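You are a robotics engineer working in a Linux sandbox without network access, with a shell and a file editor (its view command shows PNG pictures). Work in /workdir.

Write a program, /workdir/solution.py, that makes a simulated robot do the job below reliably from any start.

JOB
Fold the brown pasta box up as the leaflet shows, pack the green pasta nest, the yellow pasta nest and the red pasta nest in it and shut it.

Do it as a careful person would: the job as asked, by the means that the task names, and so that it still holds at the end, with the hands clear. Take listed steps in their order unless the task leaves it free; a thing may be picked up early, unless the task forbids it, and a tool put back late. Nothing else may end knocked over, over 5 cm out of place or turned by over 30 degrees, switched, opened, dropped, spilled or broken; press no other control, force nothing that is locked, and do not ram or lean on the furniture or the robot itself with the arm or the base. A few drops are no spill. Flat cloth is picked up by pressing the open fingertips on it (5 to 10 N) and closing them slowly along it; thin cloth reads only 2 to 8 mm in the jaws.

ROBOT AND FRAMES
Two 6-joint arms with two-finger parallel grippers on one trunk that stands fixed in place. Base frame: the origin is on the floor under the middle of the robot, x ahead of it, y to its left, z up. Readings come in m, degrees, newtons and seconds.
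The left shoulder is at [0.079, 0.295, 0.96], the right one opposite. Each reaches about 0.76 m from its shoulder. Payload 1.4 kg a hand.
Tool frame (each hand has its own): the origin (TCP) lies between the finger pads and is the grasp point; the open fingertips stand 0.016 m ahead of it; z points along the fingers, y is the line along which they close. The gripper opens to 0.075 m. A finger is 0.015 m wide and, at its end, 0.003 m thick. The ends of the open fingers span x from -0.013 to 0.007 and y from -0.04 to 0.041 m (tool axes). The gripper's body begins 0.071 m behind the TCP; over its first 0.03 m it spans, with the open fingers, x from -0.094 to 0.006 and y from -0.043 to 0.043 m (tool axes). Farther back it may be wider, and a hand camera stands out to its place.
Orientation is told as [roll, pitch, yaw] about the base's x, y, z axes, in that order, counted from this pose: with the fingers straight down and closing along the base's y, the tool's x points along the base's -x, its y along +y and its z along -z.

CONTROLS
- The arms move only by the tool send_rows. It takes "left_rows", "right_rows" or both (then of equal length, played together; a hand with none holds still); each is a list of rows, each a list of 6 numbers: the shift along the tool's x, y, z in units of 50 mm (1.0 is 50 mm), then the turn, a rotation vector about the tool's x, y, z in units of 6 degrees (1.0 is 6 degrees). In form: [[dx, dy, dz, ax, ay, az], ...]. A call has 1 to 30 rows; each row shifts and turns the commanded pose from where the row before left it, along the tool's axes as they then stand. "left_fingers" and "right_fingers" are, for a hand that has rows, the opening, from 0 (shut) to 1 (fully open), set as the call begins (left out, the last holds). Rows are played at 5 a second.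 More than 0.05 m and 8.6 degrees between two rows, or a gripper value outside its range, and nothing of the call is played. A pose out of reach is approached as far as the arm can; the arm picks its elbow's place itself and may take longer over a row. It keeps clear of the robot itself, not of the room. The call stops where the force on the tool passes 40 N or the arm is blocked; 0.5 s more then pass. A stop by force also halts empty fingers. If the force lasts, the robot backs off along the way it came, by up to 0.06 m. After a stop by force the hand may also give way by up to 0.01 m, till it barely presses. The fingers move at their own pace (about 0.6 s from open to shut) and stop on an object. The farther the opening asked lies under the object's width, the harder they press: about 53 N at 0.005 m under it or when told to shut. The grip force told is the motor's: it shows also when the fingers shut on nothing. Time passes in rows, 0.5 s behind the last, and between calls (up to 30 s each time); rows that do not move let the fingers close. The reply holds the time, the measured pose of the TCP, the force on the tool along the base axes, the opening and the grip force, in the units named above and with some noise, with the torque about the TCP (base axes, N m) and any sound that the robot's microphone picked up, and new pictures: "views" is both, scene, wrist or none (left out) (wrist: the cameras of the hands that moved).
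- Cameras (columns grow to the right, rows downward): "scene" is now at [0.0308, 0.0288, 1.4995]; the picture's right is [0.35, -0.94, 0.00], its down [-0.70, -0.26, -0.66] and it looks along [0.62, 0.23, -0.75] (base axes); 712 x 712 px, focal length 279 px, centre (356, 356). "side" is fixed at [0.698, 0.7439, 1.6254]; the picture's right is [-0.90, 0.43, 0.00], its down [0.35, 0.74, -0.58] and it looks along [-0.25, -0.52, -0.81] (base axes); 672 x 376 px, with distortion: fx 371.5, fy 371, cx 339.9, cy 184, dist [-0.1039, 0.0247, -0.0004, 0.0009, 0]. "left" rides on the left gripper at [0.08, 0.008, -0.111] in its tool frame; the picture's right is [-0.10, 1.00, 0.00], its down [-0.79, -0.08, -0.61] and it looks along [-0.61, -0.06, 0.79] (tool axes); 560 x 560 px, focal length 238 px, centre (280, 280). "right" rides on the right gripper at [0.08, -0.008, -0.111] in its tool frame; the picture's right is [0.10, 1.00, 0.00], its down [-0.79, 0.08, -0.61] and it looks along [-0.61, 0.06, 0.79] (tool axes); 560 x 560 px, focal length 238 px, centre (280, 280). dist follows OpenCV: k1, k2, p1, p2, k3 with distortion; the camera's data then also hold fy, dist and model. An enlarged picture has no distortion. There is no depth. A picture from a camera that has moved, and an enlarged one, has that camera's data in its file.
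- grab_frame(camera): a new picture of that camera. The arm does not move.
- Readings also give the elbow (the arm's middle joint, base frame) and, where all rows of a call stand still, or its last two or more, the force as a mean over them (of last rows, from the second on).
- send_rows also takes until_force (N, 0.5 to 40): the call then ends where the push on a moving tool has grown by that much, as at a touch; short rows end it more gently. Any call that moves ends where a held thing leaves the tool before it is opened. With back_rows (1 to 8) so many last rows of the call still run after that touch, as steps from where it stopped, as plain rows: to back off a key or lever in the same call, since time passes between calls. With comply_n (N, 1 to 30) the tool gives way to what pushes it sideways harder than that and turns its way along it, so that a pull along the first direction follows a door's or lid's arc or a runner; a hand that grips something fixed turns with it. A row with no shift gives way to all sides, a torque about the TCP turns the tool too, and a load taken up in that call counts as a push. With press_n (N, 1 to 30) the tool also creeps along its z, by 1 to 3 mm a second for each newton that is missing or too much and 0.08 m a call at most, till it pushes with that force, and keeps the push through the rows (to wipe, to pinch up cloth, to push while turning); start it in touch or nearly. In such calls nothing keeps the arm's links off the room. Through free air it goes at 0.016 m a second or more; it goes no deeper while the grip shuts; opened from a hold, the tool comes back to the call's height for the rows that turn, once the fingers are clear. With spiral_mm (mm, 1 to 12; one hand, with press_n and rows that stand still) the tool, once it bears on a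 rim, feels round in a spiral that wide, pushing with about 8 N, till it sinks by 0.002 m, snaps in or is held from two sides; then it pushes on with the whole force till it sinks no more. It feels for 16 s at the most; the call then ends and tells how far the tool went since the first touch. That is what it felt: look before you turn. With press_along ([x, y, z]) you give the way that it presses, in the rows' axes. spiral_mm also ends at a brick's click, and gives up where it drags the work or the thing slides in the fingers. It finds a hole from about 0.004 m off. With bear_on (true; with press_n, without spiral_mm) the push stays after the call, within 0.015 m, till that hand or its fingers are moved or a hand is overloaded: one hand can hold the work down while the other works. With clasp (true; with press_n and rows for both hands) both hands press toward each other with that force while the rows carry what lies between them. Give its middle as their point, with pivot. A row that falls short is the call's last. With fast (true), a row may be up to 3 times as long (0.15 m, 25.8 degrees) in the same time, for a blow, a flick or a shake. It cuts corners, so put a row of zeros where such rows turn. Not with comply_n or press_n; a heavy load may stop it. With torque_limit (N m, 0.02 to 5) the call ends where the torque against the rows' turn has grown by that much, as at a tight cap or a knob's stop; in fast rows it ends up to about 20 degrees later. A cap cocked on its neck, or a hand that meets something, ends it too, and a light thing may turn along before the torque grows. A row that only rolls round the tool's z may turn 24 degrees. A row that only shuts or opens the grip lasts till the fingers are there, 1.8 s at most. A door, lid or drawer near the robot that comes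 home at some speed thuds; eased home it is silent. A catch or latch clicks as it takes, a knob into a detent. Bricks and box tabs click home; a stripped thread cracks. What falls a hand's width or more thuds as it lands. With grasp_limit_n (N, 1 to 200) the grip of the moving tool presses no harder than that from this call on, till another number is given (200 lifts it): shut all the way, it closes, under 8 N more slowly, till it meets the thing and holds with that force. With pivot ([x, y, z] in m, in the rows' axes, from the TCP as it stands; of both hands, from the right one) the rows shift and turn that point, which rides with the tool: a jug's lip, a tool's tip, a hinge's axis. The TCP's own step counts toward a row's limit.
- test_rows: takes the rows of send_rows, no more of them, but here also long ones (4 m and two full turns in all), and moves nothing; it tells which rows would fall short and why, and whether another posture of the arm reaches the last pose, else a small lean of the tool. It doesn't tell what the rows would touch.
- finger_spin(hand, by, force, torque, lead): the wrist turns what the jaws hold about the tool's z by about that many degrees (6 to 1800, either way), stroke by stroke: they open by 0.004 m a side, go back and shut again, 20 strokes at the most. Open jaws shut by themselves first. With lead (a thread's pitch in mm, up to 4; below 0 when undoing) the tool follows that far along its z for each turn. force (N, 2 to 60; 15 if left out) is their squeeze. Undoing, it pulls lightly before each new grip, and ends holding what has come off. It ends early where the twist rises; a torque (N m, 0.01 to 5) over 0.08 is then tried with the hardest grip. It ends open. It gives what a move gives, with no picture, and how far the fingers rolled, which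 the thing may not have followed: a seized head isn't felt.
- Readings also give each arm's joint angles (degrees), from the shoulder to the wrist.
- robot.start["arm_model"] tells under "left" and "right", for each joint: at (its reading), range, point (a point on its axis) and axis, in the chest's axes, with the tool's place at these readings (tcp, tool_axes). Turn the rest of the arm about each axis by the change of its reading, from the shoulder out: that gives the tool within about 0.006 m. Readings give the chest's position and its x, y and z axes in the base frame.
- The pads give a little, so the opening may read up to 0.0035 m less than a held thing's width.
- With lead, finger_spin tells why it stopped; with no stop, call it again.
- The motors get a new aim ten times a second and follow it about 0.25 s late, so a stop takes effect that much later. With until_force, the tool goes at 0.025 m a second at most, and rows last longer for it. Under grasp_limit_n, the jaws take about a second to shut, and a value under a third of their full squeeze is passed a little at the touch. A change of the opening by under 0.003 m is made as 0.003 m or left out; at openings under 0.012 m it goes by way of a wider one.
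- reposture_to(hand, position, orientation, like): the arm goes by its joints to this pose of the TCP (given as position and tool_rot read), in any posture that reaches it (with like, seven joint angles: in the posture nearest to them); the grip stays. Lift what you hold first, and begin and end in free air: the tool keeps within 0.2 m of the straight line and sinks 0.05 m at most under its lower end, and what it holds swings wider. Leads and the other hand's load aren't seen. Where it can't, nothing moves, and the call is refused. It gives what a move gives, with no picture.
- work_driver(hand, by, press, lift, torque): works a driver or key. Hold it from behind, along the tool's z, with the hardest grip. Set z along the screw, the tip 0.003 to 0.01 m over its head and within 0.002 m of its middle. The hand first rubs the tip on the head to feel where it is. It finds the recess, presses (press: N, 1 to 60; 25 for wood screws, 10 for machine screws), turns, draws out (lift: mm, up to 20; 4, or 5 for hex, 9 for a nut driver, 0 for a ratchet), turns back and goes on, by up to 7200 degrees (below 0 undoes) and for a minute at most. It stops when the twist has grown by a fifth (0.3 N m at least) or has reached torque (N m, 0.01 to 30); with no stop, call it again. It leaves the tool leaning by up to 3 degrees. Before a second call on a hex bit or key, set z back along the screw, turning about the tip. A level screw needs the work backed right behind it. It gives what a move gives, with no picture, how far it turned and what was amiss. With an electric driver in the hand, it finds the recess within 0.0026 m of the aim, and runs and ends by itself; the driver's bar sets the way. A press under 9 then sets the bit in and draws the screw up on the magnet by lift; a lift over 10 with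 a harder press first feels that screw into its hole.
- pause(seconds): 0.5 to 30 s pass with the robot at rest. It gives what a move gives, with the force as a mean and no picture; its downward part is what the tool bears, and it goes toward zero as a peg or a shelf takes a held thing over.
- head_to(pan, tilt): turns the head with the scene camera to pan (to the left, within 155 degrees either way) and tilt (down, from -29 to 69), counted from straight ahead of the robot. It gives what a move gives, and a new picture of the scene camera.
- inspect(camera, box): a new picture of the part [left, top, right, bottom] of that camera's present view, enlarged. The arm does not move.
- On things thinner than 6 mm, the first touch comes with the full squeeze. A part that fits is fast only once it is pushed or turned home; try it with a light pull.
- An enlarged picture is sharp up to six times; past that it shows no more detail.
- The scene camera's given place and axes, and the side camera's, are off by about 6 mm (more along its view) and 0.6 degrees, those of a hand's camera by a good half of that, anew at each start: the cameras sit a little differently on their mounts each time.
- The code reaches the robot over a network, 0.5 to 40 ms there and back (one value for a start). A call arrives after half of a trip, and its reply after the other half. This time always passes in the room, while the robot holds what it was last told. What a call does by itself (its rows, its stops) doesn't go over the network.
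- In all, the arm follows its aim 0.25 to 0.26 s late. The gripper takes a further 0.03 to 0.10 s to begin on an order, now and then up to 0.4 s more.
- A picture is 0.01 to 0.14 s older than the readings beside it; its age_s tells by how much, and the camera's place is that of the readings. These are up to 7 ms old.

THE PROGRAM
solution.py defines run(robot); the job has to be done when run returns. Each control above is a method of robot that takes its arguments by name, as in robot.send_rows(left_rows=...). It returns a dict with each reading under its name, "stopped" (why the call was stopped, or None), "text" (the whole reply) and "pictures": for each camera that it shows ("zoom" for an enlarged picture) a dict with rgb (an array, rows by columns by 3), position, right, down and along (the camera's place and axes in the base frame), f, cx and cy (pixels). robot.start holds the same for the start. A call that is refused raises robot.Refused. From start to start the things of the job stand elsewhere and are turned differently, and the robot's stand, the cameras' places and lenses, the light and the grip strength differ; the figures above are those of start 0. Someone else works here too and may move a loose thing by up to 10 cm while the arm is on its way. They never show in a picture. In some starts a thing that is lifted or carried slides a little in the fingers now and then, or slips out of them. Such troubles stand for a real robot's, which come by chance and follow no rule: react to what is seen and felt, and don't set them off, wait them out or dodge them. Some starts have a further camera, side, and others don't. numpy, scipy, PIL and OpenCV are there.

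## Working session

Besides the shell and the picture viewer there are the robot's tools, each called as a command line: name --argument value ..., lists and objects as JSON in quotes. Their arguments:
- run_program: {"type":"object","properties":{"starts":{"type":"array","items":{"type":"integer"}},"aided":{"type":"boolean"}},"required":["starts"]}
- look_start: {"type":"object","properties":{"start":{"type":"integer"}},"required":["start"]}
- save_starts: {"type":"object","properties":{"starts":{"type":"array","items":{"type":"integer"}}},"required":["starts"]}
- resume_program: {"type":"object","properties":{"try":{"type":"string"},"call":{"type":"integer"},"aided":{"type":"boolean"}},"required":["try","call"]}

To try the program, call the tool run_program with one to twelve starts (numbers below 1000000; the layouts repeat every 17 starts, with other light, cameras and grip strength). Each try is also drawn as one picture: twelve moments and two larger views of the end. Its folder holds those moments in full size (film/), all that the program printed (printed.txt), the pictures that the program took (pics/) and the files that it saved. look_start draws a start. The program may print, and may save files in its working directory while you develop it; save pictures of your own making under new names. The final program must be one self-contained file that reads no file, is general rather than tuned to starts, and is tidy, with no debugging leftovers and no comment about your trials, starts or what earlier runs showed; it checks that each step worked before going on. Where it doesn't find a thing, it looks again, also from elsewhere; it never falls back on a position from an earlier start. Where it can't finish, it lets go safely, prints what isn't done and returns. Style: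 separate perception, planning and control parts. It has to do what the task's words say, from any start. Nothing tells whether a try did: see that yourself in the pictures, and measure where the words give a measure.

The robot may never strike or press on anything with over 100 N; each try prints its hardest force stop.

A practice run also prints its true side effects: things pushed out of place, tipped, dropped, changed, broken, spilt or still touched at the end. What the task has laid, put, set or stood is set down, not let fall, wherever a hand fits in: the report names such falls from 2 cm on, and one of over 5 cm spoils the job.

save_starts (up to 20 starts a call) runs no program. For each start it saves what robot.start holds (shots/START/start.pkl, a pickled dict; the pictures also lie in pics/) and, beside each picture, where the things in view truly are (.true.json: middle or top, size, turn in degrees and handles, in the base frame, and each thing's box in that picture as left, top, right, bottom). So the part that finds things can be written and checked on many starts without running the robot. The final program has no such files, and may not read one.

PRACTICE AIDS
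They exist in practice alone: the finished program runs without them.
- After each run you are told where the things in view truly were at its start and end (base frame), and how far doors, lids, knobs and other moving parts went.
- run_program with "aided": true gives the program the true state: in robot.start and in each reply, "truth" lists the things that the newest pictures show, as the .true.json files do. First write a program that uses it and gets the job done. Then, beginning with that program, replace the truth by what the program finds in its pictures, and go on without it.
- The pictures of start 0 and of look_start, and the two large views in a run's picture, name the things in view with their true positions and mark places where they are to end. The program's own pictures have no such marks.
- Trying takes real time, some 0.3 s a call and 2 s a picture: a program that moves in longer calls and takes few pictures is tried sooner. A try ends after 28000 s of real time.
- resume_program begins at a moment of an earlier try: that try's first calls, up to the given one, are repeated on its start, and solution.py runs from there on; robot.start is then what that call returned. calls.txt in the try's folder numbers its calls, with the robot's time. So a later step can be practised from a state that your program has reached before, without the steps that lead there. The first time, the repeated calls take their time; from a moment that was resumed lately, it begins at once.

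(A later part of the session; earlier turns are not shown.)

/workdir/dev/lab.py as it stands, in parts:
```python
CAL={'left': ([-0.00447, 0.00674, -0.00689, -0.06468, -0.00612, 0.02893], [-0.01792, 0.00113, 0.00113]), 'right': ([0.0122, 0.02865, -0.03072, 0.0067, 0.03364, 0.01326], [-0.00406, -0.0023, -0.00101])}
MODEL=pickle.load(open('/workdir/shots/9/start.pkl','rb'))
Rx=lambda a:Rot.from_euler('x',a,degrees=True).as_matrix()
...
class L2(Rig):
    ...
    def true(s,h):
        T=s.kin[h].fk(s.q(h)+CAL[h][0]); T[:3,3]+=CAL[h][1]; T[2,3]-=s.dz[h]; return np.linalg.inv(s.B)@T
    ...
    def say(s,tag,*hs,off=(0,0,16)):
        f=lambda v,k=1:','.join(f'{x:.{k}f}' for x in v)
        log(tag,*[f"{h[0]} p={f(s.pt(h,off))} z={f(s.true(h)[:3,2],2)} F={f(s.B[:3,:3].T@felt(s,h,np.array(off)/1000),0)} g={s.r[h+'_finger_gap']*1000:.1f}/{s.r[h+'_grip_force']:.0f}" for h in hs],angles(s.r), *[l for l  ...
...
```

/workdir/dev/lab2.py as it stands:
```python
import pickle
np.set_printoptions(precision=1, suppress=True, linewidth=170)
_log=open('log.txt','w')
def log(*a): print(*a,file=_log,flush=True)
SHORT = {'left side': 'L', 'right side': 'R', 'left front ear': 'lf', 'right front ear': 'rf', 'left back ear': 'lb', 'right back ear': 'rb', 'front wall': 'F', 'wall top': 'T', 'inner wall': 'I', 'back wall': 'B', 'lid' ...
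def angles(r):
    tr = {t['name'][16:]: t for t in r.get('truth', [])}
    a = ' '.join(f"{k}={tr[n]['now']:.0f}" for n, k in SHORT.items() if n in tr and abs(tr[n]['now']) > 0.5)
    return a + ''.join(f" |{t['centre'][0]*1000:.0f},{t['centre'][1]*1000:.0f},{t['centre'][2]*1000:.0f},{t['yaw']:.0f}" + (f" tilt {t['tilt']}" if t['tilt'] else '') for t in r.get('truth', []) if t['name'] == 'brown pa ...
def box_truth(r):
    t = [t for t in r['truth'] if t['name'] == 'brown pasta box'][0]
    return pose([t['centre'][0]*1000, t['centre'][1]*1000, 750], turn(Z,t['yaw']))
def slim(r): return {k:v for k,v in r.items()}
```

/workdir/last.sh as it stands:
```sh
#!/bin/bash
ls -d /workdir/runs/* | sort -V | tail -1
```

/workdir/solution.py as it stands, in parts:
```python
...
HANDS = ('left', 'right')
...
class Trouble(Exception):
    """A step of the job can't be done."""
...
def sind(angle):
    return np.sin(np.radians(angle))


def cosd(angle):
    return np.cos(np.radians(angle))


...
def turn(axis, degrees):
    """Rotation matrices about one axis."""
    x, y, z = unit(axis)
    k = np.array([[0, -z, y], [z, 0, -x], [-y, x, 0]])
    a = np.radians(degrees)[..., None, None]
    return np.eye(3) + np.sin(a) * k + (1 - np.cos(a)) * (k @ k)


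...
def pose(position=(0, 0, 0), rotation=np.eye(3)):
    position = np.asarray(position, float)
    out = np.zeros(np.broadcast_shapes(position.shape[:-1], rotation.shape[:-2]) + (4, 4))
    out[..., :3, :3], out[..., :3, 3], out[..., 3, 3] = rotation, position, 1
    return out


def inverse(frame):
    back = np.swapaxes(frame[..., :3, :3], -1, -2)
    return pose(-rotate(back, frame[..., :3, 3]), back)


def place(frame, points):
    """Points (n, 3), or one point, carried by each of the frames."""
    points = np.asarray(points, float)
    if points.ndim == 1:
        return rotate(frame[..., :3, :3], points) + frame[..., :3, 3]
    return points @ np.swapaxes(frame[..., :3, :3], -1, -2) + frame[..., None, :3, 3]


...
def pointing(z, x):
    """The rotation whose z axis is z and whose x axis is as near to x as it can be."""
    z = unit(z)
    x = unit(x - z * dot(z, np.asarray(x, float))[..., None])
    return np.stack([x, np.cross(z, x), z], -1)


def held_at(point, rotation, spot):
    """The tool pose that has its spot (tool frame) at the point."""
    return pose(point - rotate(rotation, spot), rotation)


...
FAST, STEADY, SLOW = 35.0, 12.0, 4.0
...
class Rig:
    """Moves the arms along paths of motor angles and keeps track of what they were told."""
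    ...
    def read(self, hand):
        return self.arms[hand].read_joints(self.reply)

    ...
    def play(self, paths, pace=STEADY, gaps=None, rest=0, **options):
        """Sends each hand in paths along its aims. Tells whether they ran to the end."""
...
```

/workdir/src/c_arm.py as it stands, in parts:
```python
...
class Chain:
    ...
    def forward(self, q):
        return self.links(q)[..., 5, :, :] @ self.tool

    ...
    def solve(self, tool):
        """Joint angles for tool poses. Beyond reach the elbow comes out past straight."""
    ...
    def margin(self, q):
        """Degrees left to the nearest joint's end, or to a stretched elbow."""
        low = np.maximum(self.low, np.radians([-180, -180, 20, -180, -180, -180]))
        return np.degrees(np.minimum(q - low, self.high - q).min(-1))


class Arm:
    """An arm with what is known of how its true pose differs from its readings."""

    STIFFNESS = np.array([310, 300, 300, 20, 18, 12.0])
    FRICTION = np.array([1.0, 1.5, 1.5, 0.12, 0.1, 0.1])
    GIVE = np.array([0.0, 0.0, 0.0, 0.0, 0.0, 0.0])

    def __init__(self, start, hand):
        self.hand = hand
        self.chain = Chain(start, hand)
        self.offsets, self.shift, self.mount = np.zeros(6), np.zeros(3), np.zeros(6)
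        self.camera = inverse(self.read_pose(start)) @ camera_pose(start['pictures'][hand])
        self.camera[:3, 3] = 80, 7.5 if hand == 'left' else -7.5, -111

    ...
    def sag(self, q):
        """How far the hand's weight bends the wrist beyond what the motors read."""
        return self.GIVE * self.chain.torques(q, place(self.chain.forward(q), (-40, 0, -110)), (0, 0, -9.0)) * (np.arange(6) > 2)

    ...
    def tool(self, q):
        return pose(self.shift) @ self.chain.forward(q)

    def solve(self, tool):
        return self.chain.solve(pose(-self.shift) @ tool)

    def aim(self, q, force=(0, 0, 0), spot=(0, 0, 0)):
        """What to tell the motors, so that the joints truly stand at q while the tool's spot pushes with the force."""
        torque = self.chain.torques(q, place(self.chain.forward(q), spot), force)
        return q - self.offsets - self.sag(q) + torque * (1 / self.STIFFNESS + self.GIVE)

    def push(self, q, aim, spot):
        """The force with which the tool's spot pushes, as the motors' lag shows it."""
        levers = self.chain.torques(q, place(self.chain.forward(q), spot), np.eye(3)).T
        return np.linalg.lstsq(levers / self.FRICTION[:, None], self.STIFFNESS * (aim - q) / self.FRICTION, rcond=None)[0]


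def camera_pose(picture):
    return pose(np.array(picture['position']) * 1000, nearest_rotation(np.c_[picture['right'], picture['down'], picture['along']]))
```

View /tmp/g.png

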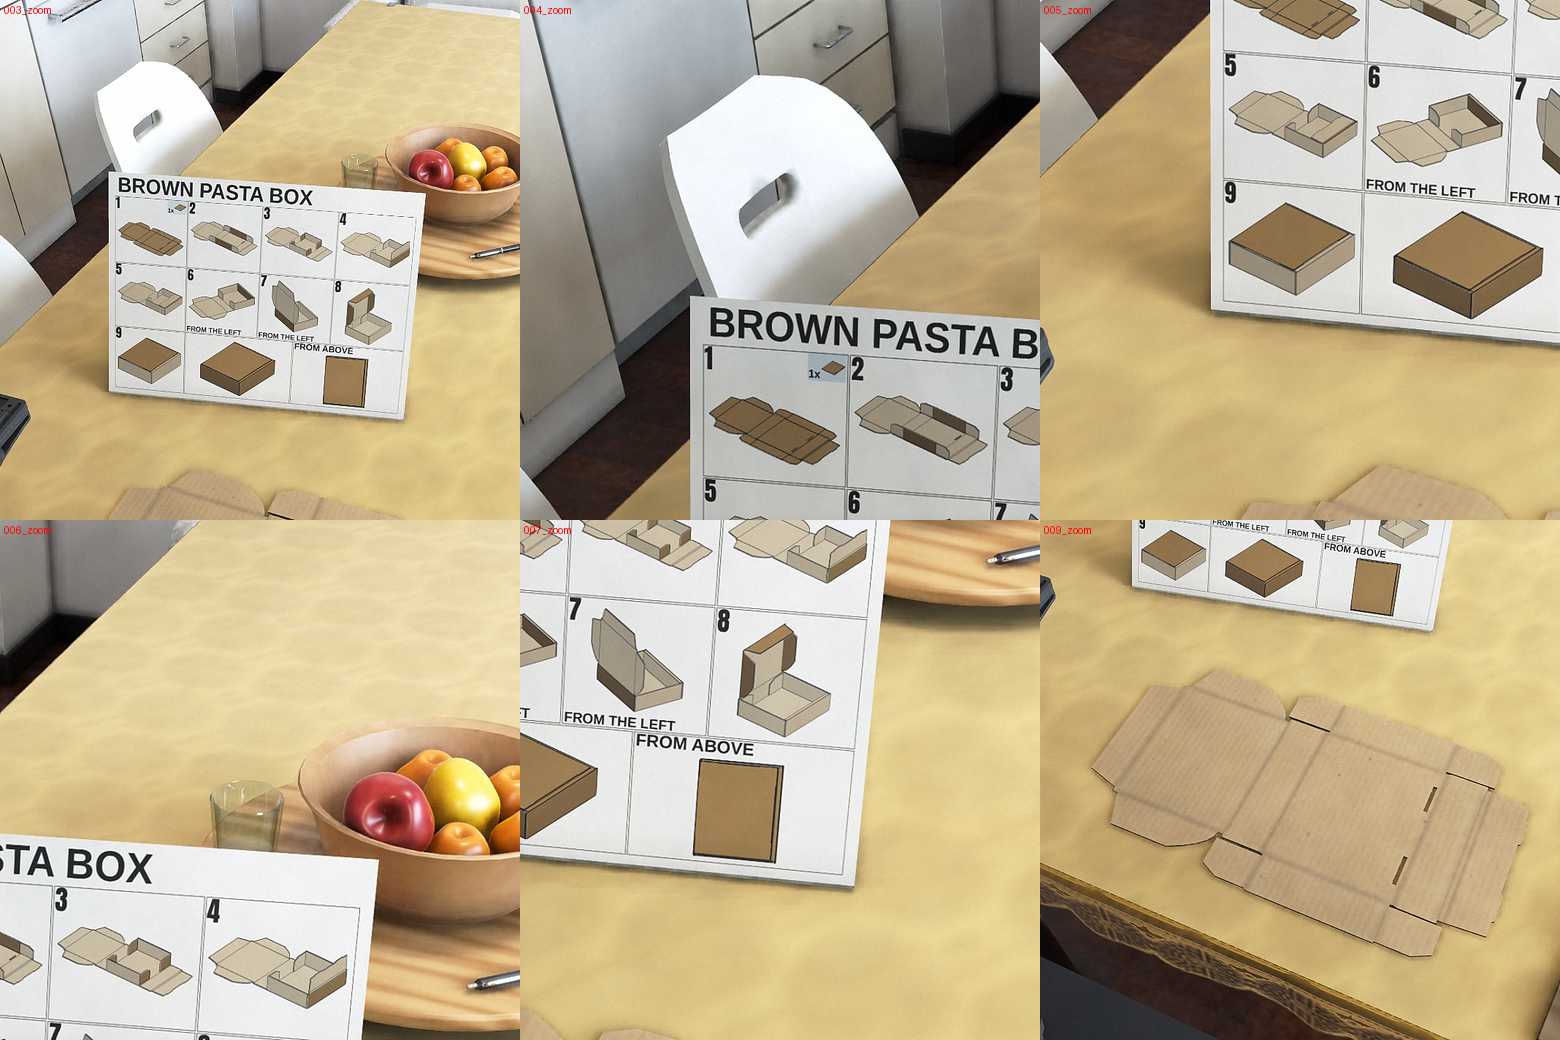

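```bash
cd /workdir; sed -i 's/GIVE = np.array(\[0.0, 0.0, 0.0, 0.0, 0.0, 0.0\])/GIVE = np.array([1.5, 1.1, 1.0, 7.5, 5.4, 10.0]) \/ 1000/' src/c_arm.py
cat > dev/lab3.py <<'EOF'
CAL={'left': ([-0.00447, 0.00674, -0.00689, -0.06468, -0.00612, 0.02893], [-17.92, 1.13, 1.13]), 'right': ([0.0122, 0.02865, -0.03072, 0.0067, 0.03364, 0.01326], [-4.06, -2.3, -1.01])}
START=pickle.load(open('/workdir/shots/9/start.pkl','rb'))
DOWN=np.diag([-1.,1,-1])
def V(*a): return np.array(a,float)
class Lab(Rig):
    def __init__(s,robot):
        Rig.__init__(s,robot,START)
        for h in HANDS:
            a=s.arms[h]; a.offsets=np.array(CAL[h][0]); a.shift=np.array(CAL[h][1])
            a.offsets=a.offsets-a.sag(a.solve(pose([350,100 if h=='left' else -50,850],turn(Y,-15)@DOWN)))
        s.B=box_truth(START); s.track(); s.looked=False; s.dz={h:0 for h in HANDS}
    def track(s):
        if any(t['name']=='brown pasta box' for t in s.reply.get('truth',[])): s.B=box_truth(s.reply)
    def now(s,n): return [t['now'] for t in s.reply['truth'] if SHORT.get(t['name'][16:])==n][0]
    def sync(s,h,q):
        T=s.arms[h].chain.forward(q); e=Rotation.from_matrix(T[:3,:3]*[-1,1,-1]).as_euler('xyz',degrees=True)
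        s.reply=s.robot.reposture_to(hand=h,position=(T[:3,3]/1000).tolist(),orientation=e.tolist(),like=np.degrees(np.insert(q,2,0)).tolist()); s.aims[h]=q
        log('sync',h,s.reply['t'],np.degrees(s.read(h)-q)*10)
    def parkq(s,h): return s.arms[h].solve(pose([270,470 if h=='left' else -400,1020],DOWN))
    def Q(s,h,p,R,spot):
        q=s.arms[h].solve(s.B@held_at(np.asarray(p,float)+Z*s.dz[h],R,spot))
        if np.min(s.arms[h].chain.margin(q))<0: raise Trouble(f'IK {h} {p} {np.degrees(q)}')
        return q
    def C(s,h,p,R,spot,F=(0,0,0)): return s.arms[h].aim(s.Q(h,p,R,spot),s.B[:3,:3]@np.asarray(F,float),spot)
    def T(s,h): return pose(-Z*s.dz[h])@inverse(s.B)@s.tool(h)
    def pt(s,h,spot): return place(s.T(h),spot)
    def F(s,h,spot): return s.B[:3,:3].T@s.push(h,spot)
    def go(s,h,aims,pace=STEADY,gap=None,**kw):
        ok=s.play({h:np.atleast_2d(aims)},pace,gaps=None if gap is None else {h:gap},**kw)
        if not ok: log('STOP',s.reply['text'][:200].replace('\n',' / '))
        for l in s.reply['text'].split('\n'):
            if 'sound' in l or 'click' in l or 'heard' in l: log('   !!',l[:150])
        return ok
    def say(s,tag,*hs):
        f=lambda v,k=1:','.join(f'{x:.{k}f}' for x in v)
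        log(tag,*[f"{h[0]} p={f(s.pt(h,sp))} F={f(s.F(h,sp),0)} g={s.gap(h):.1f}/{s.reply[h+'_grip_force']:.0f}" for h,sp in hs],angles(s.reply))
    def up(s,h,z=120):
        T=s.T(h); T[2,3]=max(T[2,3],z); s.go(h,s.C(h,T[:3,3],T[:3,:3],(0,0,0)),FAST)
    def over(s,h,p,R,spot,gap,z=110):
        s.up(h,z); p=np.array(p,float)
        s.go(h,[s.C(h,[p[0],p[1],max(z,p[2])],R,spot),s.C(h,p,R,spot)],FAST,gap,grasp_limit_n=200)
    def park(s,h): s.up(h); s.go(h,s.parkq(h),FAST)
    def settle(s,h,p,R,spot,n=2,F=(0,0,0)):
        e=np.zeros(3)
        for i in range(n+1):
            s.go(h,s.C(h,p+e,R,spot,F),SLOW); d=p-s.pt(h,spot)
            if np.abs(d).max()<0.7: break
            e=e+d
        return e
    def touch(s,h,p,R,spot,z0=0):
        p=np.array(p,float)
        while True:
            s.go(h,s.C(h,p,R,spot),SLOW); z=s.pt(h,spot)[2]
            if z-p[2]>5: s.dz[h]+=z-z0; log('touch',h,round(z,1),'dz',round(s.dz[h],1)); return
            p[2]-=3
    def look(s,p=(0,0,30),half=70,cam='scene'):
        if cam=='scene' and not s.looked:
            d=s.B[:3,3]-[30,0,1500]; s.looked=s.robot.head_to(pan=float(np.degrees(np.arctan2(d[1],d[0]))),tilt=60)['pictures']['scene']
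        pic=s.looked if cam=='scene' else START['pictures']['side']
        c=place(inverse(camera_pose(pic)),place(s.B,p)); u,v=pic['f']*c[:2]/c[2]+[pic['cx'],pic['cy']]
        return s.robot.inspect(camera=cam,box=[int(u-half),int(v-half),int(u+half),int(v+half)])
def crack(g,h,O,d,L,cam,S=18,top=27,back=21,tilt=0,z0=0):
    O=V(*O,1.3+z0); d=V(*d,0); ax=np.cross(d,Z); R0=pointing(-Z,cam*ax)@turn(Y,tilt); sy=np.sign(R0[:,1]@d); I=O-d*back+1.3*Z; N=S+8
    def shape(th):
        E=V(back+L*cosd(th)+1.3*sind(th),L*sind(th)-1.3*cosd(th)-1.3); return np.degrees(np.arctan2(E[1],E[0])),np.hypot(*E)
    tx=1 if abs(tilt)<3 else (5.5 if tilt<0 else -3.5)
    sp=lambda gap:(tx,-sy*gap/2,16)
    C=lambda r,gap,n=0,up=0:g.C(h,I+Z*up,turn(ax,r)@R0,sp(gap),(0,0,-n))
    g.over(h,I+Z*8,turn(ax,-2)@R0,sp(75),75); g.go(h,[C(-2,75),C(-2,75,N)],SLOW)
    g.go(h,C(-2,shape(0)[1],N),SLOW,0,rest=4,grasp_limit_n=S); g.say('shut',(h,sp(g.gap(h))))
    g.go(h,[C(*shape(t),N-3) for t in np.arange(3,top+1,3)],6); g.say('cracked',(h,sp(g.gap(h))))
    r,gap=shape(top); g.go(h,C(r,gap+8,10),SLOW,75,rest=1,grasp_limit_n=200); g.go(h,C(r,75,up=20)); g.say('free'); g.track()
HS=(5,0,16)
def hold(g,h,p,R,N=25,F=(0,0),z=2.6,spot=HS):
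    g.over(h,[*p,z+8],R,spot,0); g.go(h,[g.C(h,[*p,z],R,spot),g.C(h,[*p,z-1],R,spot,(*F,-N))],6); g.say('hold',(h,spot))
def unhold(g,h,spot=HS):
    T=g.T(h); p=place(T,spot); g.go(h,[g.C(h,p,T[:3,:3],spot),g.C(h,p+Z*20,T[:3,:3],spot)]); g.up(h)
def toward(g,h,p,tilt,spin=0):
    d=np.asarray(p,float)-place(inverse(g.B),g.arms[h].chain.points[0])[:2]
    return turn(Z,np.degrees(np.arctan2(d[1],d[0])))@turn(Y,-tilt)@turn(Z,spin)@DOWN
EOF
cat > mk.sh <<'EOF'
#!/bin/sh
cat src/[a-y]_*.py dev/lab2.py dev/lab3.py "$@" > solution.py
EOF
cat > dev/e6.py <<'EOF'
def run(robot):
    g=Lab(robot)
    for h in HANDS: g.sync(h,g.parkq(h))
    h='right'; crack(g,h,(-91.5,0),(-1,0),48,-1)
    O=V(-91.5,0,1.3); d=V(-1,0,0); ax=np.cross(d,Z); lean=35
    R=turn(ax,-lean)@pointing(-Z,-ax); sy=-np.sign(R[:,1]@d); sp=(1,sy*2.5,16); low=(1,-sy*2.5,16)
    g.over(h,O+d*62+Z*10,R,low,0); g.touch(h,O+d*62+Z*4,R,low)
    hold(g,'left',(10,0),toward(g,'left',(10,0),20))
    def dirs(th): return d*cosd(th)+Z*sind(th), -d*sind(th)+Z*cosd(th)
    def P(th,sl):
        u,n=dirs(th); u2,_=dirs(max(th,97-lean)); return O+u*48-n*1.3-u2*sl
    th=g.now('L'); p=P(th,5.5); log('start',th,p)
    e=g.settle(h,p+d*8,R,sp); g.say('ready',(h,sp)); g.go(h,g.C(h,p+e,R,sp,-d*2),SLOW); g.say('in',(h,sp))
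    def C(t,M): 
        u,n=dirs(t); return g.C(h,P(t,np.interp(t,[10,60,90],[5.5,5.5,9])),R,sp,n*M/0.048-u*4*np.clip((70-t)/40,0,1))
    M=0.3
    for top in (50,70,90,105,120,135):
        for t in np.r_[np.arange(th+10,top-4,15),top]:
            g.go(h,[C(x,M) for x in np.linspace(th,t,4)[1:]],6); th=t; a=g.now('L'); m=g.F(h,sp)@dirs(a)[1]*0.046
            g.say(f'th{t:.0f} M={m:.2f}',(h,sp)); M=0.5*M+0.5*m
        g.look((-60,0,30),50)
        for k in (0.5,0):
            th=top-(1-k)*0.55*top; g.go(h,[C(x,M*np.clip(1-(top-x)/top/0.45,0,1)) for x in np.linspace(th+0.27*top,th,4)],6); m=g.F(h,sp)@dirs(g.now('L'))[1]*0.046; g.say(f'  back{th:.0f} M={m:.2f}',(h,sp))
    g.go(h,g.C(h,g.pt(h,sp)+d*25,R,sp)); g.say('off'); g.park(h); unhold(g,'left'); g.park('left'); g.look(); g.say('end')
EOF
./mk.sh dev/e6.py; cat > /tmp/t.py <<'EOF'
exec(open('/workdir/solution.py').read())
class Fake:
    start=dict(START,truth=__import__('json').load(open('/workdir/shots/9/pics/000_scene.true.json')))
g=Lab(Fake)
for cam in (1,-1):
  d=V(-1,0,0); ax=np.cross(d,Z)
  for lean in (0,35):
    R=turn(ax,-lean)@pointing(-Z,cam*ax); print(cam,lean,R[:,0],R[:,2],np.degrees(g.arms['right'].solve(g.B@held_at(V(-140,0,0),R,HS))))
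print(np.degrees(g.arms['right'].chain.low),np.degrees(g.arms['right'].chain.high))
EOF
cd /tmp; python3 t.py
```

```text
Traceback (most recent call last):
  File "/tmp/t.py", line 4, in <module>
    g=Lab(Fake)
  File "<string>", line 331, in __init__
  File "<string>", line 318, in box_truth
KeyError: 'truth'
```

```bash
cd /workdir; python3 - <<'EOF'
s=open('dev/lab3.py').read()
s=s.replace("DOWN=np","START['truth']=__import__('json').load(open('/workdir/shots/9/pics/000_scene.true.json'))\nDOWN=np",1)
open('dev/lab3.py','w').write(s)
EOF
./mk.sh dev/e6.py; cd /tmp; python3 t.py
```

```text
Traceback (most recent call last):
  File "/tmp/t.py", line 4, in <module>
    g=Lab(Fake)
  File "<string>", line 332, in __init__
  File "<string>", line 318, in box_truth
TypeError: string indices must be integers, not 'str'
```

```bash
cd /workdir; python3 -c "
import json;d=json.load(open('shots/9/pics/000_scene.true.json'));print(d.keys())"; sed -i "s/000_scene.true.json'))/000_scene.true.json'))['things']/" dev/lab3.py; ./mk.sh dev/e6.py; cd /tmp; sed -i "s/start=dict(START,truth.*/start=START/" t.py; python3 t.py
```

```text
dict_keys(['time_s', 'things'])
1 0 [0. 1. 0.] [ 0.  0. -1.] [ 41.2  35.3 110.2  34.5  90.   86.2]
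1 35 [0. 1. 0.] [ 0.6  0.  -0.8] [ 39.6  25.  149.6 -29.5  86.9  85.6]
-1 0 [ 0. -1.  0.] [ 0.  0. -1.] [ 56.6  36.4 108.2  35.4  90.  -78.4]
-1 35 [ 0. -1.  0.] [ 0.6  0.  -0.8] [ 61.1  25.9 147.1 -26.9  99.2 -76.7]
[-148.  -88.    2.  -88.    2. -118.] [173. 118. 175.  88. 178. 118.]
```

run_program --starts '[9]' --aided true

```text
start 9: the program ran to its end; ended at 96 s after 74 calls; force stops 0; side effects: none; picture: runs/017_start9/film.png
truly, at the start (base frame, m): brown pasta box middle [0.392, 0.069, 0.751], turned 45.0 degrees; green pasta nest middle [0.655, -0.325, 0.771], turned 47.0 degrees; brown pasta box inside top [0.391, 0.07, 0.753], turned 45.0 degrees; yellow pasta nest middle [0.589, -0.264, 0.771], turned 97.0 degrees; red pasta nest middle [0.523, -0.202, 0.771], turned 147.0 degrees; brown pasta box left back ear middle [0.24, 0.058, 0.751], turned to 0.0 degrees (shut 90.0, open 0.0); brown pasta box left side middle [0.31, -0.013, 0.751], turned to 0.0 degrees (shut 90.0, open 0.0); brown pasta box back wall middle [0.321, 0.14, 0.751], turned to -0.0 degrees (shut 90.0, open 0.0); brown pasta box left lid wing middle [0.177, 0.135, 0.751], turned to 0.0 degrees (shut 90.0, open 0.0); brown pasta box lid middle [0.253, 0.208, 0.751], turned to 0.0 degrees (shut 90.0, open 0.0); brown pasta box left front ear middle [0.383, -0.085, 0.751], turned to -0.0 degrees (shut 90.0, open 0.0); brown pasta box front wall middle [0.464, -0.002, 0.751], turned to -0.0 degrees (shut 90.0, open 0.0); pasta board middle [0.589, -0.264, 0.754], turned 47.0 degrees; brown pasta box right back ear middle [0.403, 0.221, 0.751], turned to 0.0 degrees (shut 90.0, open 0.0); brown pasta box wall top middle [0.483, -0.022, 0.751],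 turned to -0.0 degrees (shut 90.0, open 0.0); brown pasta box lid flap middle [0.189, 0.272, 0.751], turned to 0.0 degrees (shut 90.0, open 0.0)
truly, at the end (base frame, m): brown pasta box middle [0.392, 0.068, 0.752], turned 45.0 degrees; green pasta nest middle [0.655, -0.325, 0.771], turned 47.0 degrees; brown pasta box inside top [0.39, 0.069, 0.753], turned 45.0 degrees; yellow pasta nest middle [0.589, -0.264, 0.771], turned 97.0 degrees; red pasta nest middle [0.523, -0.202, 0.771], turned 147.0 degrees; box leaflet middle [0.505, 0.453, 0.883], turned -38.0 degrees; brown pasta box right lid wing middle [0.325, 0.283, 0.752], turned to 0.0 degrees (shut 90.0, open 0.0); brown pasta box lid flap middle [0.188, 0.271, 0.751], turned to 0.0 degrees (shut 90.0, open 0.0); brown pasta box lid middle [0.253, 0.207, 0.752], turned to -0.0 degrees (shut 90.0, open 0.0); brown pasta box right back ear middle [0.402, 0.22, 0.752], turned to 0.0 degrees (shut 90.0, open 0.0); brown pasta box left front ear middle [0.382, -0.086, 0.752], turned to 0.0 degrees (shut 90.0, open 0.0); brown pasta box back wall middle [0.32, 0.139, 0.752], turned to 0.0 degrees (shut 90.0, open 0.0); pasta board middle [0.589, -0.264, 0.754], turned 47.0 degrees; brown pasta box left lid wing middle [0.176, 0.135, 0.752], turned to 0.0 degrees (shut 90.0, open 0.0)
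truly, parts that move: brown pasta box left back ear turns from 90 (shut) to 0 (open) degrees: 0 at the start, 0 to 0 on the way, 0 at the end; brown pasta box left side turns from 90 (shut) to 0 (open) degrees: 0 at the start, 0 to 0.1 on the way, 0.1 at the end; brown pasta box back wall turns from 90 (shut) to 0 (open) degrees: -0 at the start, -0 to -0 on the way, 0 at the end; brown pasta box left lid wing turns from 90 (shut) to 0 (open) degrees: 0 at the start, 0 to 0 on the way, 0 at the end; brown pasta box lid turns from 90 (shut) to 0 (open) degrees: 0 at the start, 0 to 0 on the way, -0 at the end; brown pasta box left front ear turns from 90 (shut) to 0 (open) degrees: -0 at the start, -0 to -0 on the way, 0 at the end; brown pasta box front wall turns from 90 (shut) to 0 (open) degrees: -0 at the start, -0 to -0 on the way, 0 at the end; brown pasta box right back ear turns from 90 (shut) to 0 (open) degrees: 0 at the start, 0 to 0 on the way, 0 at the end
```

```bash
cd /workdir; head -70 $(./last.sh)/log.txt | cut -c1-170
```

```text
sync left 1.6 [ 1.   0.   2.4 -3.7  3.9  3. ]
sync right 2.7 [ 1.2  3.4 -2.8 -1.7  2.8  4.2]
shut r p=-79.0,0.1,-4.1 F=-2,2,-20 g=62.5/16  |392,69,751,45
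cracked r p=-78.8,0.7,0.9 F=-1,2,-20 g=45.2/0  |391,68,751,45
free  |391,68,752,45
STOP t: 21.1 / left_position: [0.2887, 0.47, 1.0188] / left_tool_rot: [0.5, 0.0, 0.1] / left_contact_force: [-1.2, 0.2, -0.5] / left_torque: [0.0, -0.02, 0.03] / left_fin
STOP t: 23.7 / left_position: [0.2887, 0.47, 1.0188] / left_tool_rot: [0.5, 0.0, 0.2] / left_contact_force: [-0.9, -0.4, 0.2] / left_torque: [0.03, 0.0, 0.03] / left_fing
touch right 52.0 dz 52.0
hold l p=9.3,5.5,-2.2 F=-0,2,-21 g=0.0/40  |391,68,751,45
start 0.1 [-136.9    0.    -4.8]
STOP t: 31.6 / left_position: [0.3924, 0.0899, 0.7578] / left_tool_rot: [0.7, -14.1, -35.8] / left_contact_force: [-0.6, 0.3, 29.1] / left_torque: [-0.15, -0.21, -0.04] /
STOP t: 32.3 / left_position: [0.3924, 0.0899, 0.7578] / left_tool_rot: [0.7, -14.1, -35.8] / left_contact_force: [0.2, -0.2, 29.2] / left_torque: [-0.16, -0.21, -0.02] /
STOP t: 33.1 / left_position: [0.3924, 0.0899, 0.7578] / left_tool_rot: [0.7, -14.1, -35.8] / left_contact_force: [-0.4, 0.4, 28.8] / left_torque: [-0.14, -0.24, -0.02] /
ready r p=-143.4,2.8,2.4 F=0,0,0 g=0.0/40  |391,68,751,45
in r p=-135.1,-7.0,-21.0 F=6,-1,-7 g=0.0/40  |391,68,751,45
th10 M=0.15 r p=-105.9,4.5,28.6 F=-4,1,3 g=0.0/40  |391,68,751,45
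th25 M=0.13 r p=-108.1,4.1,34.1 F=-4,2,3 g=0.0/40  |391,68,751,45
th40 M=0.14 r p=-107.7,3.4,39.2 F=-5,2,3 g=0.0/40  |391,68,751,45
th50 M=-0.04 r p=-106.5,3.8,42.7 F=-0,1,-1 g=0.0/41  |391,68,751,45
  back36 M=-0.18 r p=-121.9,2.8,28.2 F=3,-0,-4 g=0.0/40  |391,68,751,45
  back22 M=-0.25 r p=-123.7,5.3,20.6 F=5,-1,-5 g=0.0/40  |391,68,751,45
th32 M=-0.11 r p=-117.7,3.9,30.1 F=1,-0,-2 g=0.0/41  |391,68,751,45
th48 M=0.13 r p=-121.3,0.7,29.2 F=-3,1,3 g=0.0/40  |391,68,751,45
th62 M=-0.06 r p=-106.7,1.7,42.3 F=-1,0,-1 g=0.0/41  |391,68,751,45
th70 M=0.03 r p=-104.6,-1.4,41.6 F=-2,1,1 g=0.0/40  |391,68,751,45
  back51 M=0.16 r p=-118.8,0.8,31.1 F=-3,1,3 g=0.0/40  |391,68,751,45
  back32 M=-0.07 r p=-123.4,2.0,25.6 F=2,-0,-2 g=0.0/41  |391,68,751,45
th42 M=0.08 r p=-122.2,2.3,27.8 F=-3,1,2 g=0.0/40  |391,68,751,45
th56 M=-0.06 r p=-111.1,2.7,38.7 F=-0,0,-1 g=0.0/41  |391,68,751,45
th72 M=-0.01 r p=-104.1,0.1,40.9 F=-1,0,-0 g=0.0/40  |391,68,751,45
th90 M=-0.09 r p=-90.6,0.8,42.1 F=1,0,-2 g=0.0/41  |391,68,751,45
  back65 M=0.15 r p=-110.4,0.6,35.9 F=-2,1,3 g=0.0/40  |391,68,751,45
  back40 M=-0.02 r p=-123.0,3.8,26.6 F=-0,0,-0 g=0.0/41  |391,68,751,45
th50 M=0.17 r p=-122.2,0.6,28.2 F=-4,1,4 g=0.0/40  |391,68,751,45
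th66 M=-0.21 r p=-104.7,3.6,43.1 F=3,-1,-5 g=0.0/40  |391,68,751,45
th80 M=-0.24 r p=-102.9,1.1,39.1 F=3,-1,-5 g=0.0/40  |391,68,751,45
th96 M=-0.20 r p=-95.7,-0.5,36.3 F=2,-0,-4 g=0.0/41  |391,68,751,45
th105 M=-0.08 r p=-89.8,-1.3,34.5 F=1,0,-2 g=0.0/40  |391,68,751,45
  back76 M=0.21 r p=-105.6,-0.8,35.1 F=-3,2,5 g=0.0/40  |391,68,751,45
  back47 M=-0.02 r p=-121.1,3.3,29.4 F=1,0,-0 g=0.0/40  |391,68,751,45
th57 M=0.01 r p=-125.6,-0.7,27.6 F=-2,0,0 g=0.0/40  |391,68,751,45
th72 M=-0.22 r p=-109.2,1.3,37.8 F=2,-1,-5 g=0.0/41  |391,68,751,45
th87 M=-0.04 r p=-102.3,-1.5,34.9 F=-0,0,-1 g=0.0/40  |391,68,751,45
th102 M=-0.23 r p=-89.2,0.2,37.4 F=4,-1,-5 g=0.0/41  |391,68,751,45
th120 M=-0.18 r p=-76.8,-1.4,35.5 F=3,-0,-4 g=0.0/40  |391,68,751,45
  back87 M=-0.06 r p=-99.0,-1.0,37.3 F=1,0,-1 g=0.0/40  |391,68,751,45
  back54 M=0.17 r p=-116.6,0.9,32.9 F=-3,1,4 g=0.0/40  |391,68,751,45
th64 M=-0.03 r p=-124.1,-1.8,28.1 F=-1,0,-1 g=0.0/40  |391,68,751,45
th79 M=-0.20 r p=-106.2,1.3,36.0 F=3,-0,-4 g=0.0/40  |391,68,751,45
th94 M=-0.10 r p=-97.7,-2.2,35.6 F=0,0,-2 g=0.0/41  |391,68,751,45
th109 M=-0.15 r p=-87.2,-2.2,35.0 F=2,0,-3 g=0.0/40  |391,68,751,45
th124 M=-0.27 r p=-75.5,-2.6,34.8 F=5,-1,-6 g=0.0/40  |391,68,751,45
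th135 M=-0.16 r p=-68.5,-3.2,30.8 F=3,-0,-3 g=0.0/41  |391,68,751,45
  back98 M=-0.00 r p=-90.4,-0.4,36.9 F=-0,1,-0 g=0.0/40  |391,68,751,45
  back61 M=0.04 r p=-113.1,1.5,35.6 F=-1,1,1 g=0.0/40  |391,68,751,45
off  |391,68,751,45
end  |392,68,752,45
```

```bash
cd /workdir; d=$(./last.sh); head -22 $d/calls.txt | cut -c1-260; ls $d/film
```

```text
1 1.6 s reposture_to
2 2.7 s reposture_to
3 3.4 s send_rows
4 8.2 s send_rows
5 11.3 s send_rows
6 13.0 s send_rows
7 15.2 s send_rows
8 17.0 s send_rows
9 18.1 s send_rows
10 19.0 s send_rows
11 21.1 s send_rows
12 23.7 s send_rows
13 24.4 s send_rows
14 28.2 s send_rows
15 30.5 s send_rows
16 31.6 s send_rows
17 32.3 s send_rows
18 33.1 s send_rows
19 35.0 s send_rows
20 37.5 s send_rows
21 38.5 s send_rows
22 39.4 s send_rows
00_0s.png
01_15s.png
02_21s.png
03_35s.png
04_40s.png
05_47s.png
06_53s.png
07_64s.png
08_70s.png
09_81s.png
10_89s.png
11_96s.png
```

View /workdir/runs/017_start9/film.png

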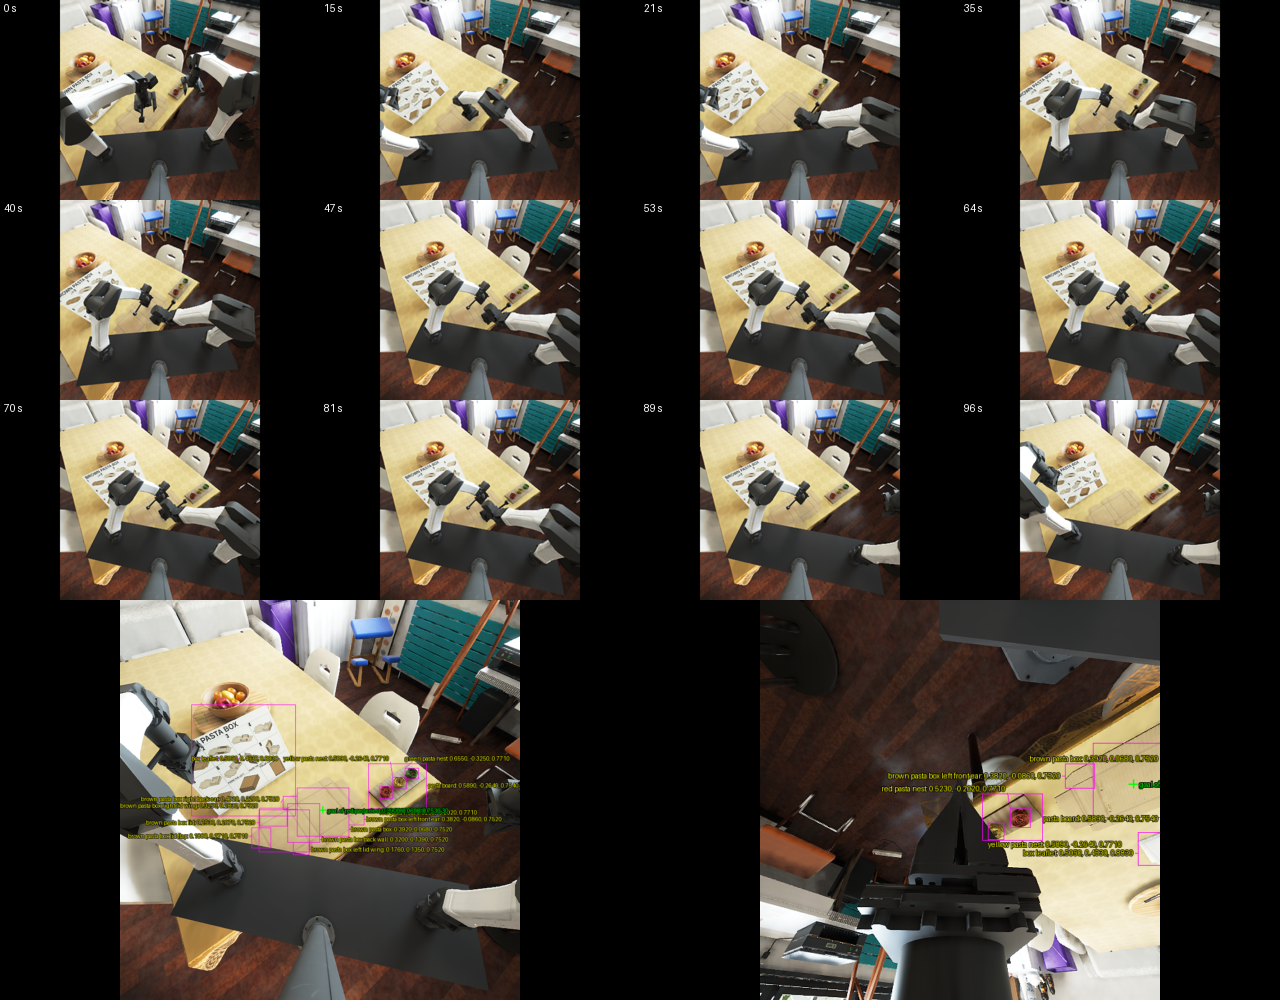

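```bash
cd /workdir; for r in 013 014 015; do echo == $r; head -9 runs/${r}_start9/log.txt | cut -c1-150; done; echo; grep touch runs/016_start9/log.txt | cut -c1-100; cat dev/e4.py | head -8
```

```text
== 013
touch 0.8507177984342745
pressed l p=72.3,1.4,-0.9 z=-0.03,0.01,-1.00 F=0,1,-22 g=74.9/0  |392,69,751,45
shut l p=71.3,2.6,-1.4 z=-0.04,0.01,-1.00 F=0,1,-20 g=66.3/14  |392,69,751,45
th5 r1 g67 l p=72.0,1.3,-0.3 z=0.02,0.01,-1.00 F=1,1,-18 g=66.3/12 R=5 |392,69,751,45
th10 r5 g67 l p=72.1,1.6,-0.1 z=0.08,0.01,-1.00 F=1,1,-18 g=65.9/11 R=10 |392,69,751,45
th15 r8 g67 l p=72.1,2.1,-0.1 z=0.14,0.00,-0.99 F=1,1,-17 g=65.5/10 R=15 |392,69,751,45
th20 r12 g67 l p=72.0,2.4,-0.3 z=0.21,0.01,-0.98 F=1,0,-17 g=65.2/14 R=20 |392,69,751,45
th25 r16 g66 l p=72.7,2.3,0.3 z=0.27,0.02,-0.96 F=1,-0,-18 g=64.4/10 R=25 |392,69,751,45
th30 r19 g65 l p=80.9,2.6,0.8 z=0.34,0.01,-0.94 F=-0,0,-15 g=50.9/0 R=10 |392,68,751,45
== 014
seat l p=69.9,3.0,-1.6 z=-0.04,0.01,-1.00 F=0,1,-23 g=75.0/0  |392,69,751,45
shut l p=69.9,3.7,-2.2 z=-0.04,0.01,-1.00 F=0,1,-22 g=69.0/16  |393,69,751,45
th15 l p=70.0,2.9,-0.8 z=0.14,0.01,-0.99 F=1,1,-20 g=68.0/16 R=16 |393,69,751,45
th30 l p=73.0,3.6,-0.2 z=0.33,0.01,-0.94 F=-0,1,-20 g=63.1/9 R=31 |393,69,751,45
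free l p=70.6,1.8,12.0 z=0.33,0.01,-0.94 F=-1,-1,2 g=75.0/0 R=10 |393,69,752,45
seat l p=70.0,1.6,-0.5 z=-0.03,0.01,-1.00 F=0,1,-18 g=74.9/0 R=10 |393,69,751,45
shut l p=70.0,2.0,-0.7 z=-0.04,0.01,-1.00 F=0,1,-18 g=67.8/9 R=10 |393,69,751,45
th30 l p=71.7,2.4,0.4 z=0.22,0.01,-0.98 F=1,1,-16 g=64.2/8 R=31 |393,69,751,45
th46 l p=76.0,3.0,1.1 z=0.42,0.01,-0.91 F=-1,1,-15 g=56.6/5 R=46 |392,69,751,45
== 015
seat l p=70.9,2.8,-1.6 z=-0.03,0.01,-1.00 F=0,1,-23 g=74.9/0  |392,69,751,45
shut l p=70.2,3.2,-2.1 z=-0.04,0.01,-1.00 F=1,1,-23 g=68.0/16  |392,69,751,45
th9 l p=70.6,2.1,-0.7 z=0.07,0.01,-1.00 F=1,1,-21 g=67.6/16 R=10 |392,69,751,45
th16 l p=70.3,3.3,-1.1 z=0.15,0.01,-0.99 F=1,1,-20 g=67.3/16 R=16 |392,69,751,45
th22 l p=70.7,3.4,-1.0 z=0.22,0.02,-0.97 F=1,0,-20 g=66.5/16 R=22 |392,69,751,45
th28 l p=76.6,3.7,-0.3 z=0.31,0.01,-0.95 F=-1,1,-19 g=60.2/8 R=28 |392,69,751,45
free l p=71.5,1.4,12.2 z=0.31,0.01,-0.95 F=-1,-1,2 g=75.0/0 R=9 |392,69,752,45
IK miss left 0.0565 [  9.  82.   9.  88.  66. -39.]
limit left [  9.  82.   9.  92.  66. -40.]

left 0 touch [418.  108.1 776.2] [ 29.5  40.5 -86.6]
left 1 touch [422.9  68.1 776.2] [-19.3 -46.5 -86.4]
left 2 touch [456.4  64.9 758. ] [ 48.9  18.2 -85.3]
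left 3 touch [412.9  63.7 776. ] [ 11.4  37.1 -92.1]
left 4 touch [416.7  91.4 777. ] [-15.8 -26.7 -95.1]
left 5 touch [426.5  61.  777.4] [-32.7 -28.8 -90. ]
right 0 touch [390.6  92.7 754.1] [ 39.3  39.9 -82.8]
right 1 touch [411.6 128.3 755.7] [-22.5  29.2 -92.9]
right 2 touch [409.9  34.9 752.6] [ 51.7  39.8 -75.8]
right 3 touch [436.7  65.  753.3] [ 31.7 -10.  -94.3]
right 4 touch [461.6  90.  754.4] [ 48.8  28.5 -82.5]
right 5 touch [418.2  42.5 755.4] [ -9.2  20.6 -97.4]
def run(robot):
    g=L2(robot); g.park('right'); g.look(); g.dz['left']=-0.0015
    v=Lever(g,'left',(91.5,0),(1,0),48,-1)
    g.jgo('left',v.C(-2,75,up=70),lf=1,rf=1)
    v.grip(0,28,20,28,stages=4); g.track()
    g.go(left=v.C(0,75,up=70)); 
    s=Scoop(g,'left',(91.5,0),(1,0),48,-1); n='right side'
    g.go(left=g.C('left',[155,0,70],s.R,s.off),lf=0,grasp_limit_n=200)
```

View /workdir/runs/017_start9/film/03_35s.png

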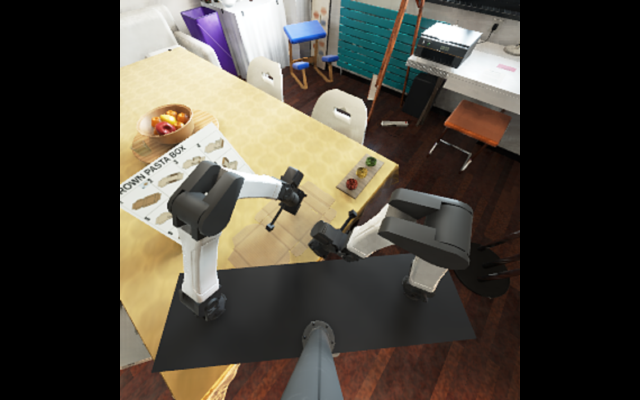

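```bash
cd /workdir; d=$(./last.sh); ls $d/pics | tr '\n' ' '; python3 - <<'EOF'
import cv2,glob
a=cv2.imread(sorted(glob.glob('/workdir/runs/017_start9/pics/*scene.png'))[1]); b=cv2.imread('/workdir/shots/9/pics/000_side.png')
import numpy as np
a=cv2.resize(a,None,fx=1.4,fy=1.4); 
c=cv2.imread('/workdir/start0/pics/000_side.png')
print(b is None)
g=np.zeros((997,997+672,3),'u1'); g[:,:997]=a; g[:376,997:]=c
if b is not None: g[400:776,997:]=b
g=(255*(g/255.)**0.6).astype('u1')
cv2.imwrite('/tmp/g.png',g)
EOF
```

```text
000_left.json 000_left.png 000_right.json 000_right.png 000_scene.json 000_scene.png 000_side.json 000_side.png 030_scene.json 030_scene.png 031_zoom.json 031_zoom.png 039_zoom.json 039_zoom.png 047_zoom.json 047_zoom.png 056_zoom.json 056_zoom.png 066_zoom.json 066_zoom.png 076_zoom.json 076_zoom.png 089_zoom.json 089_zoom.png False
```

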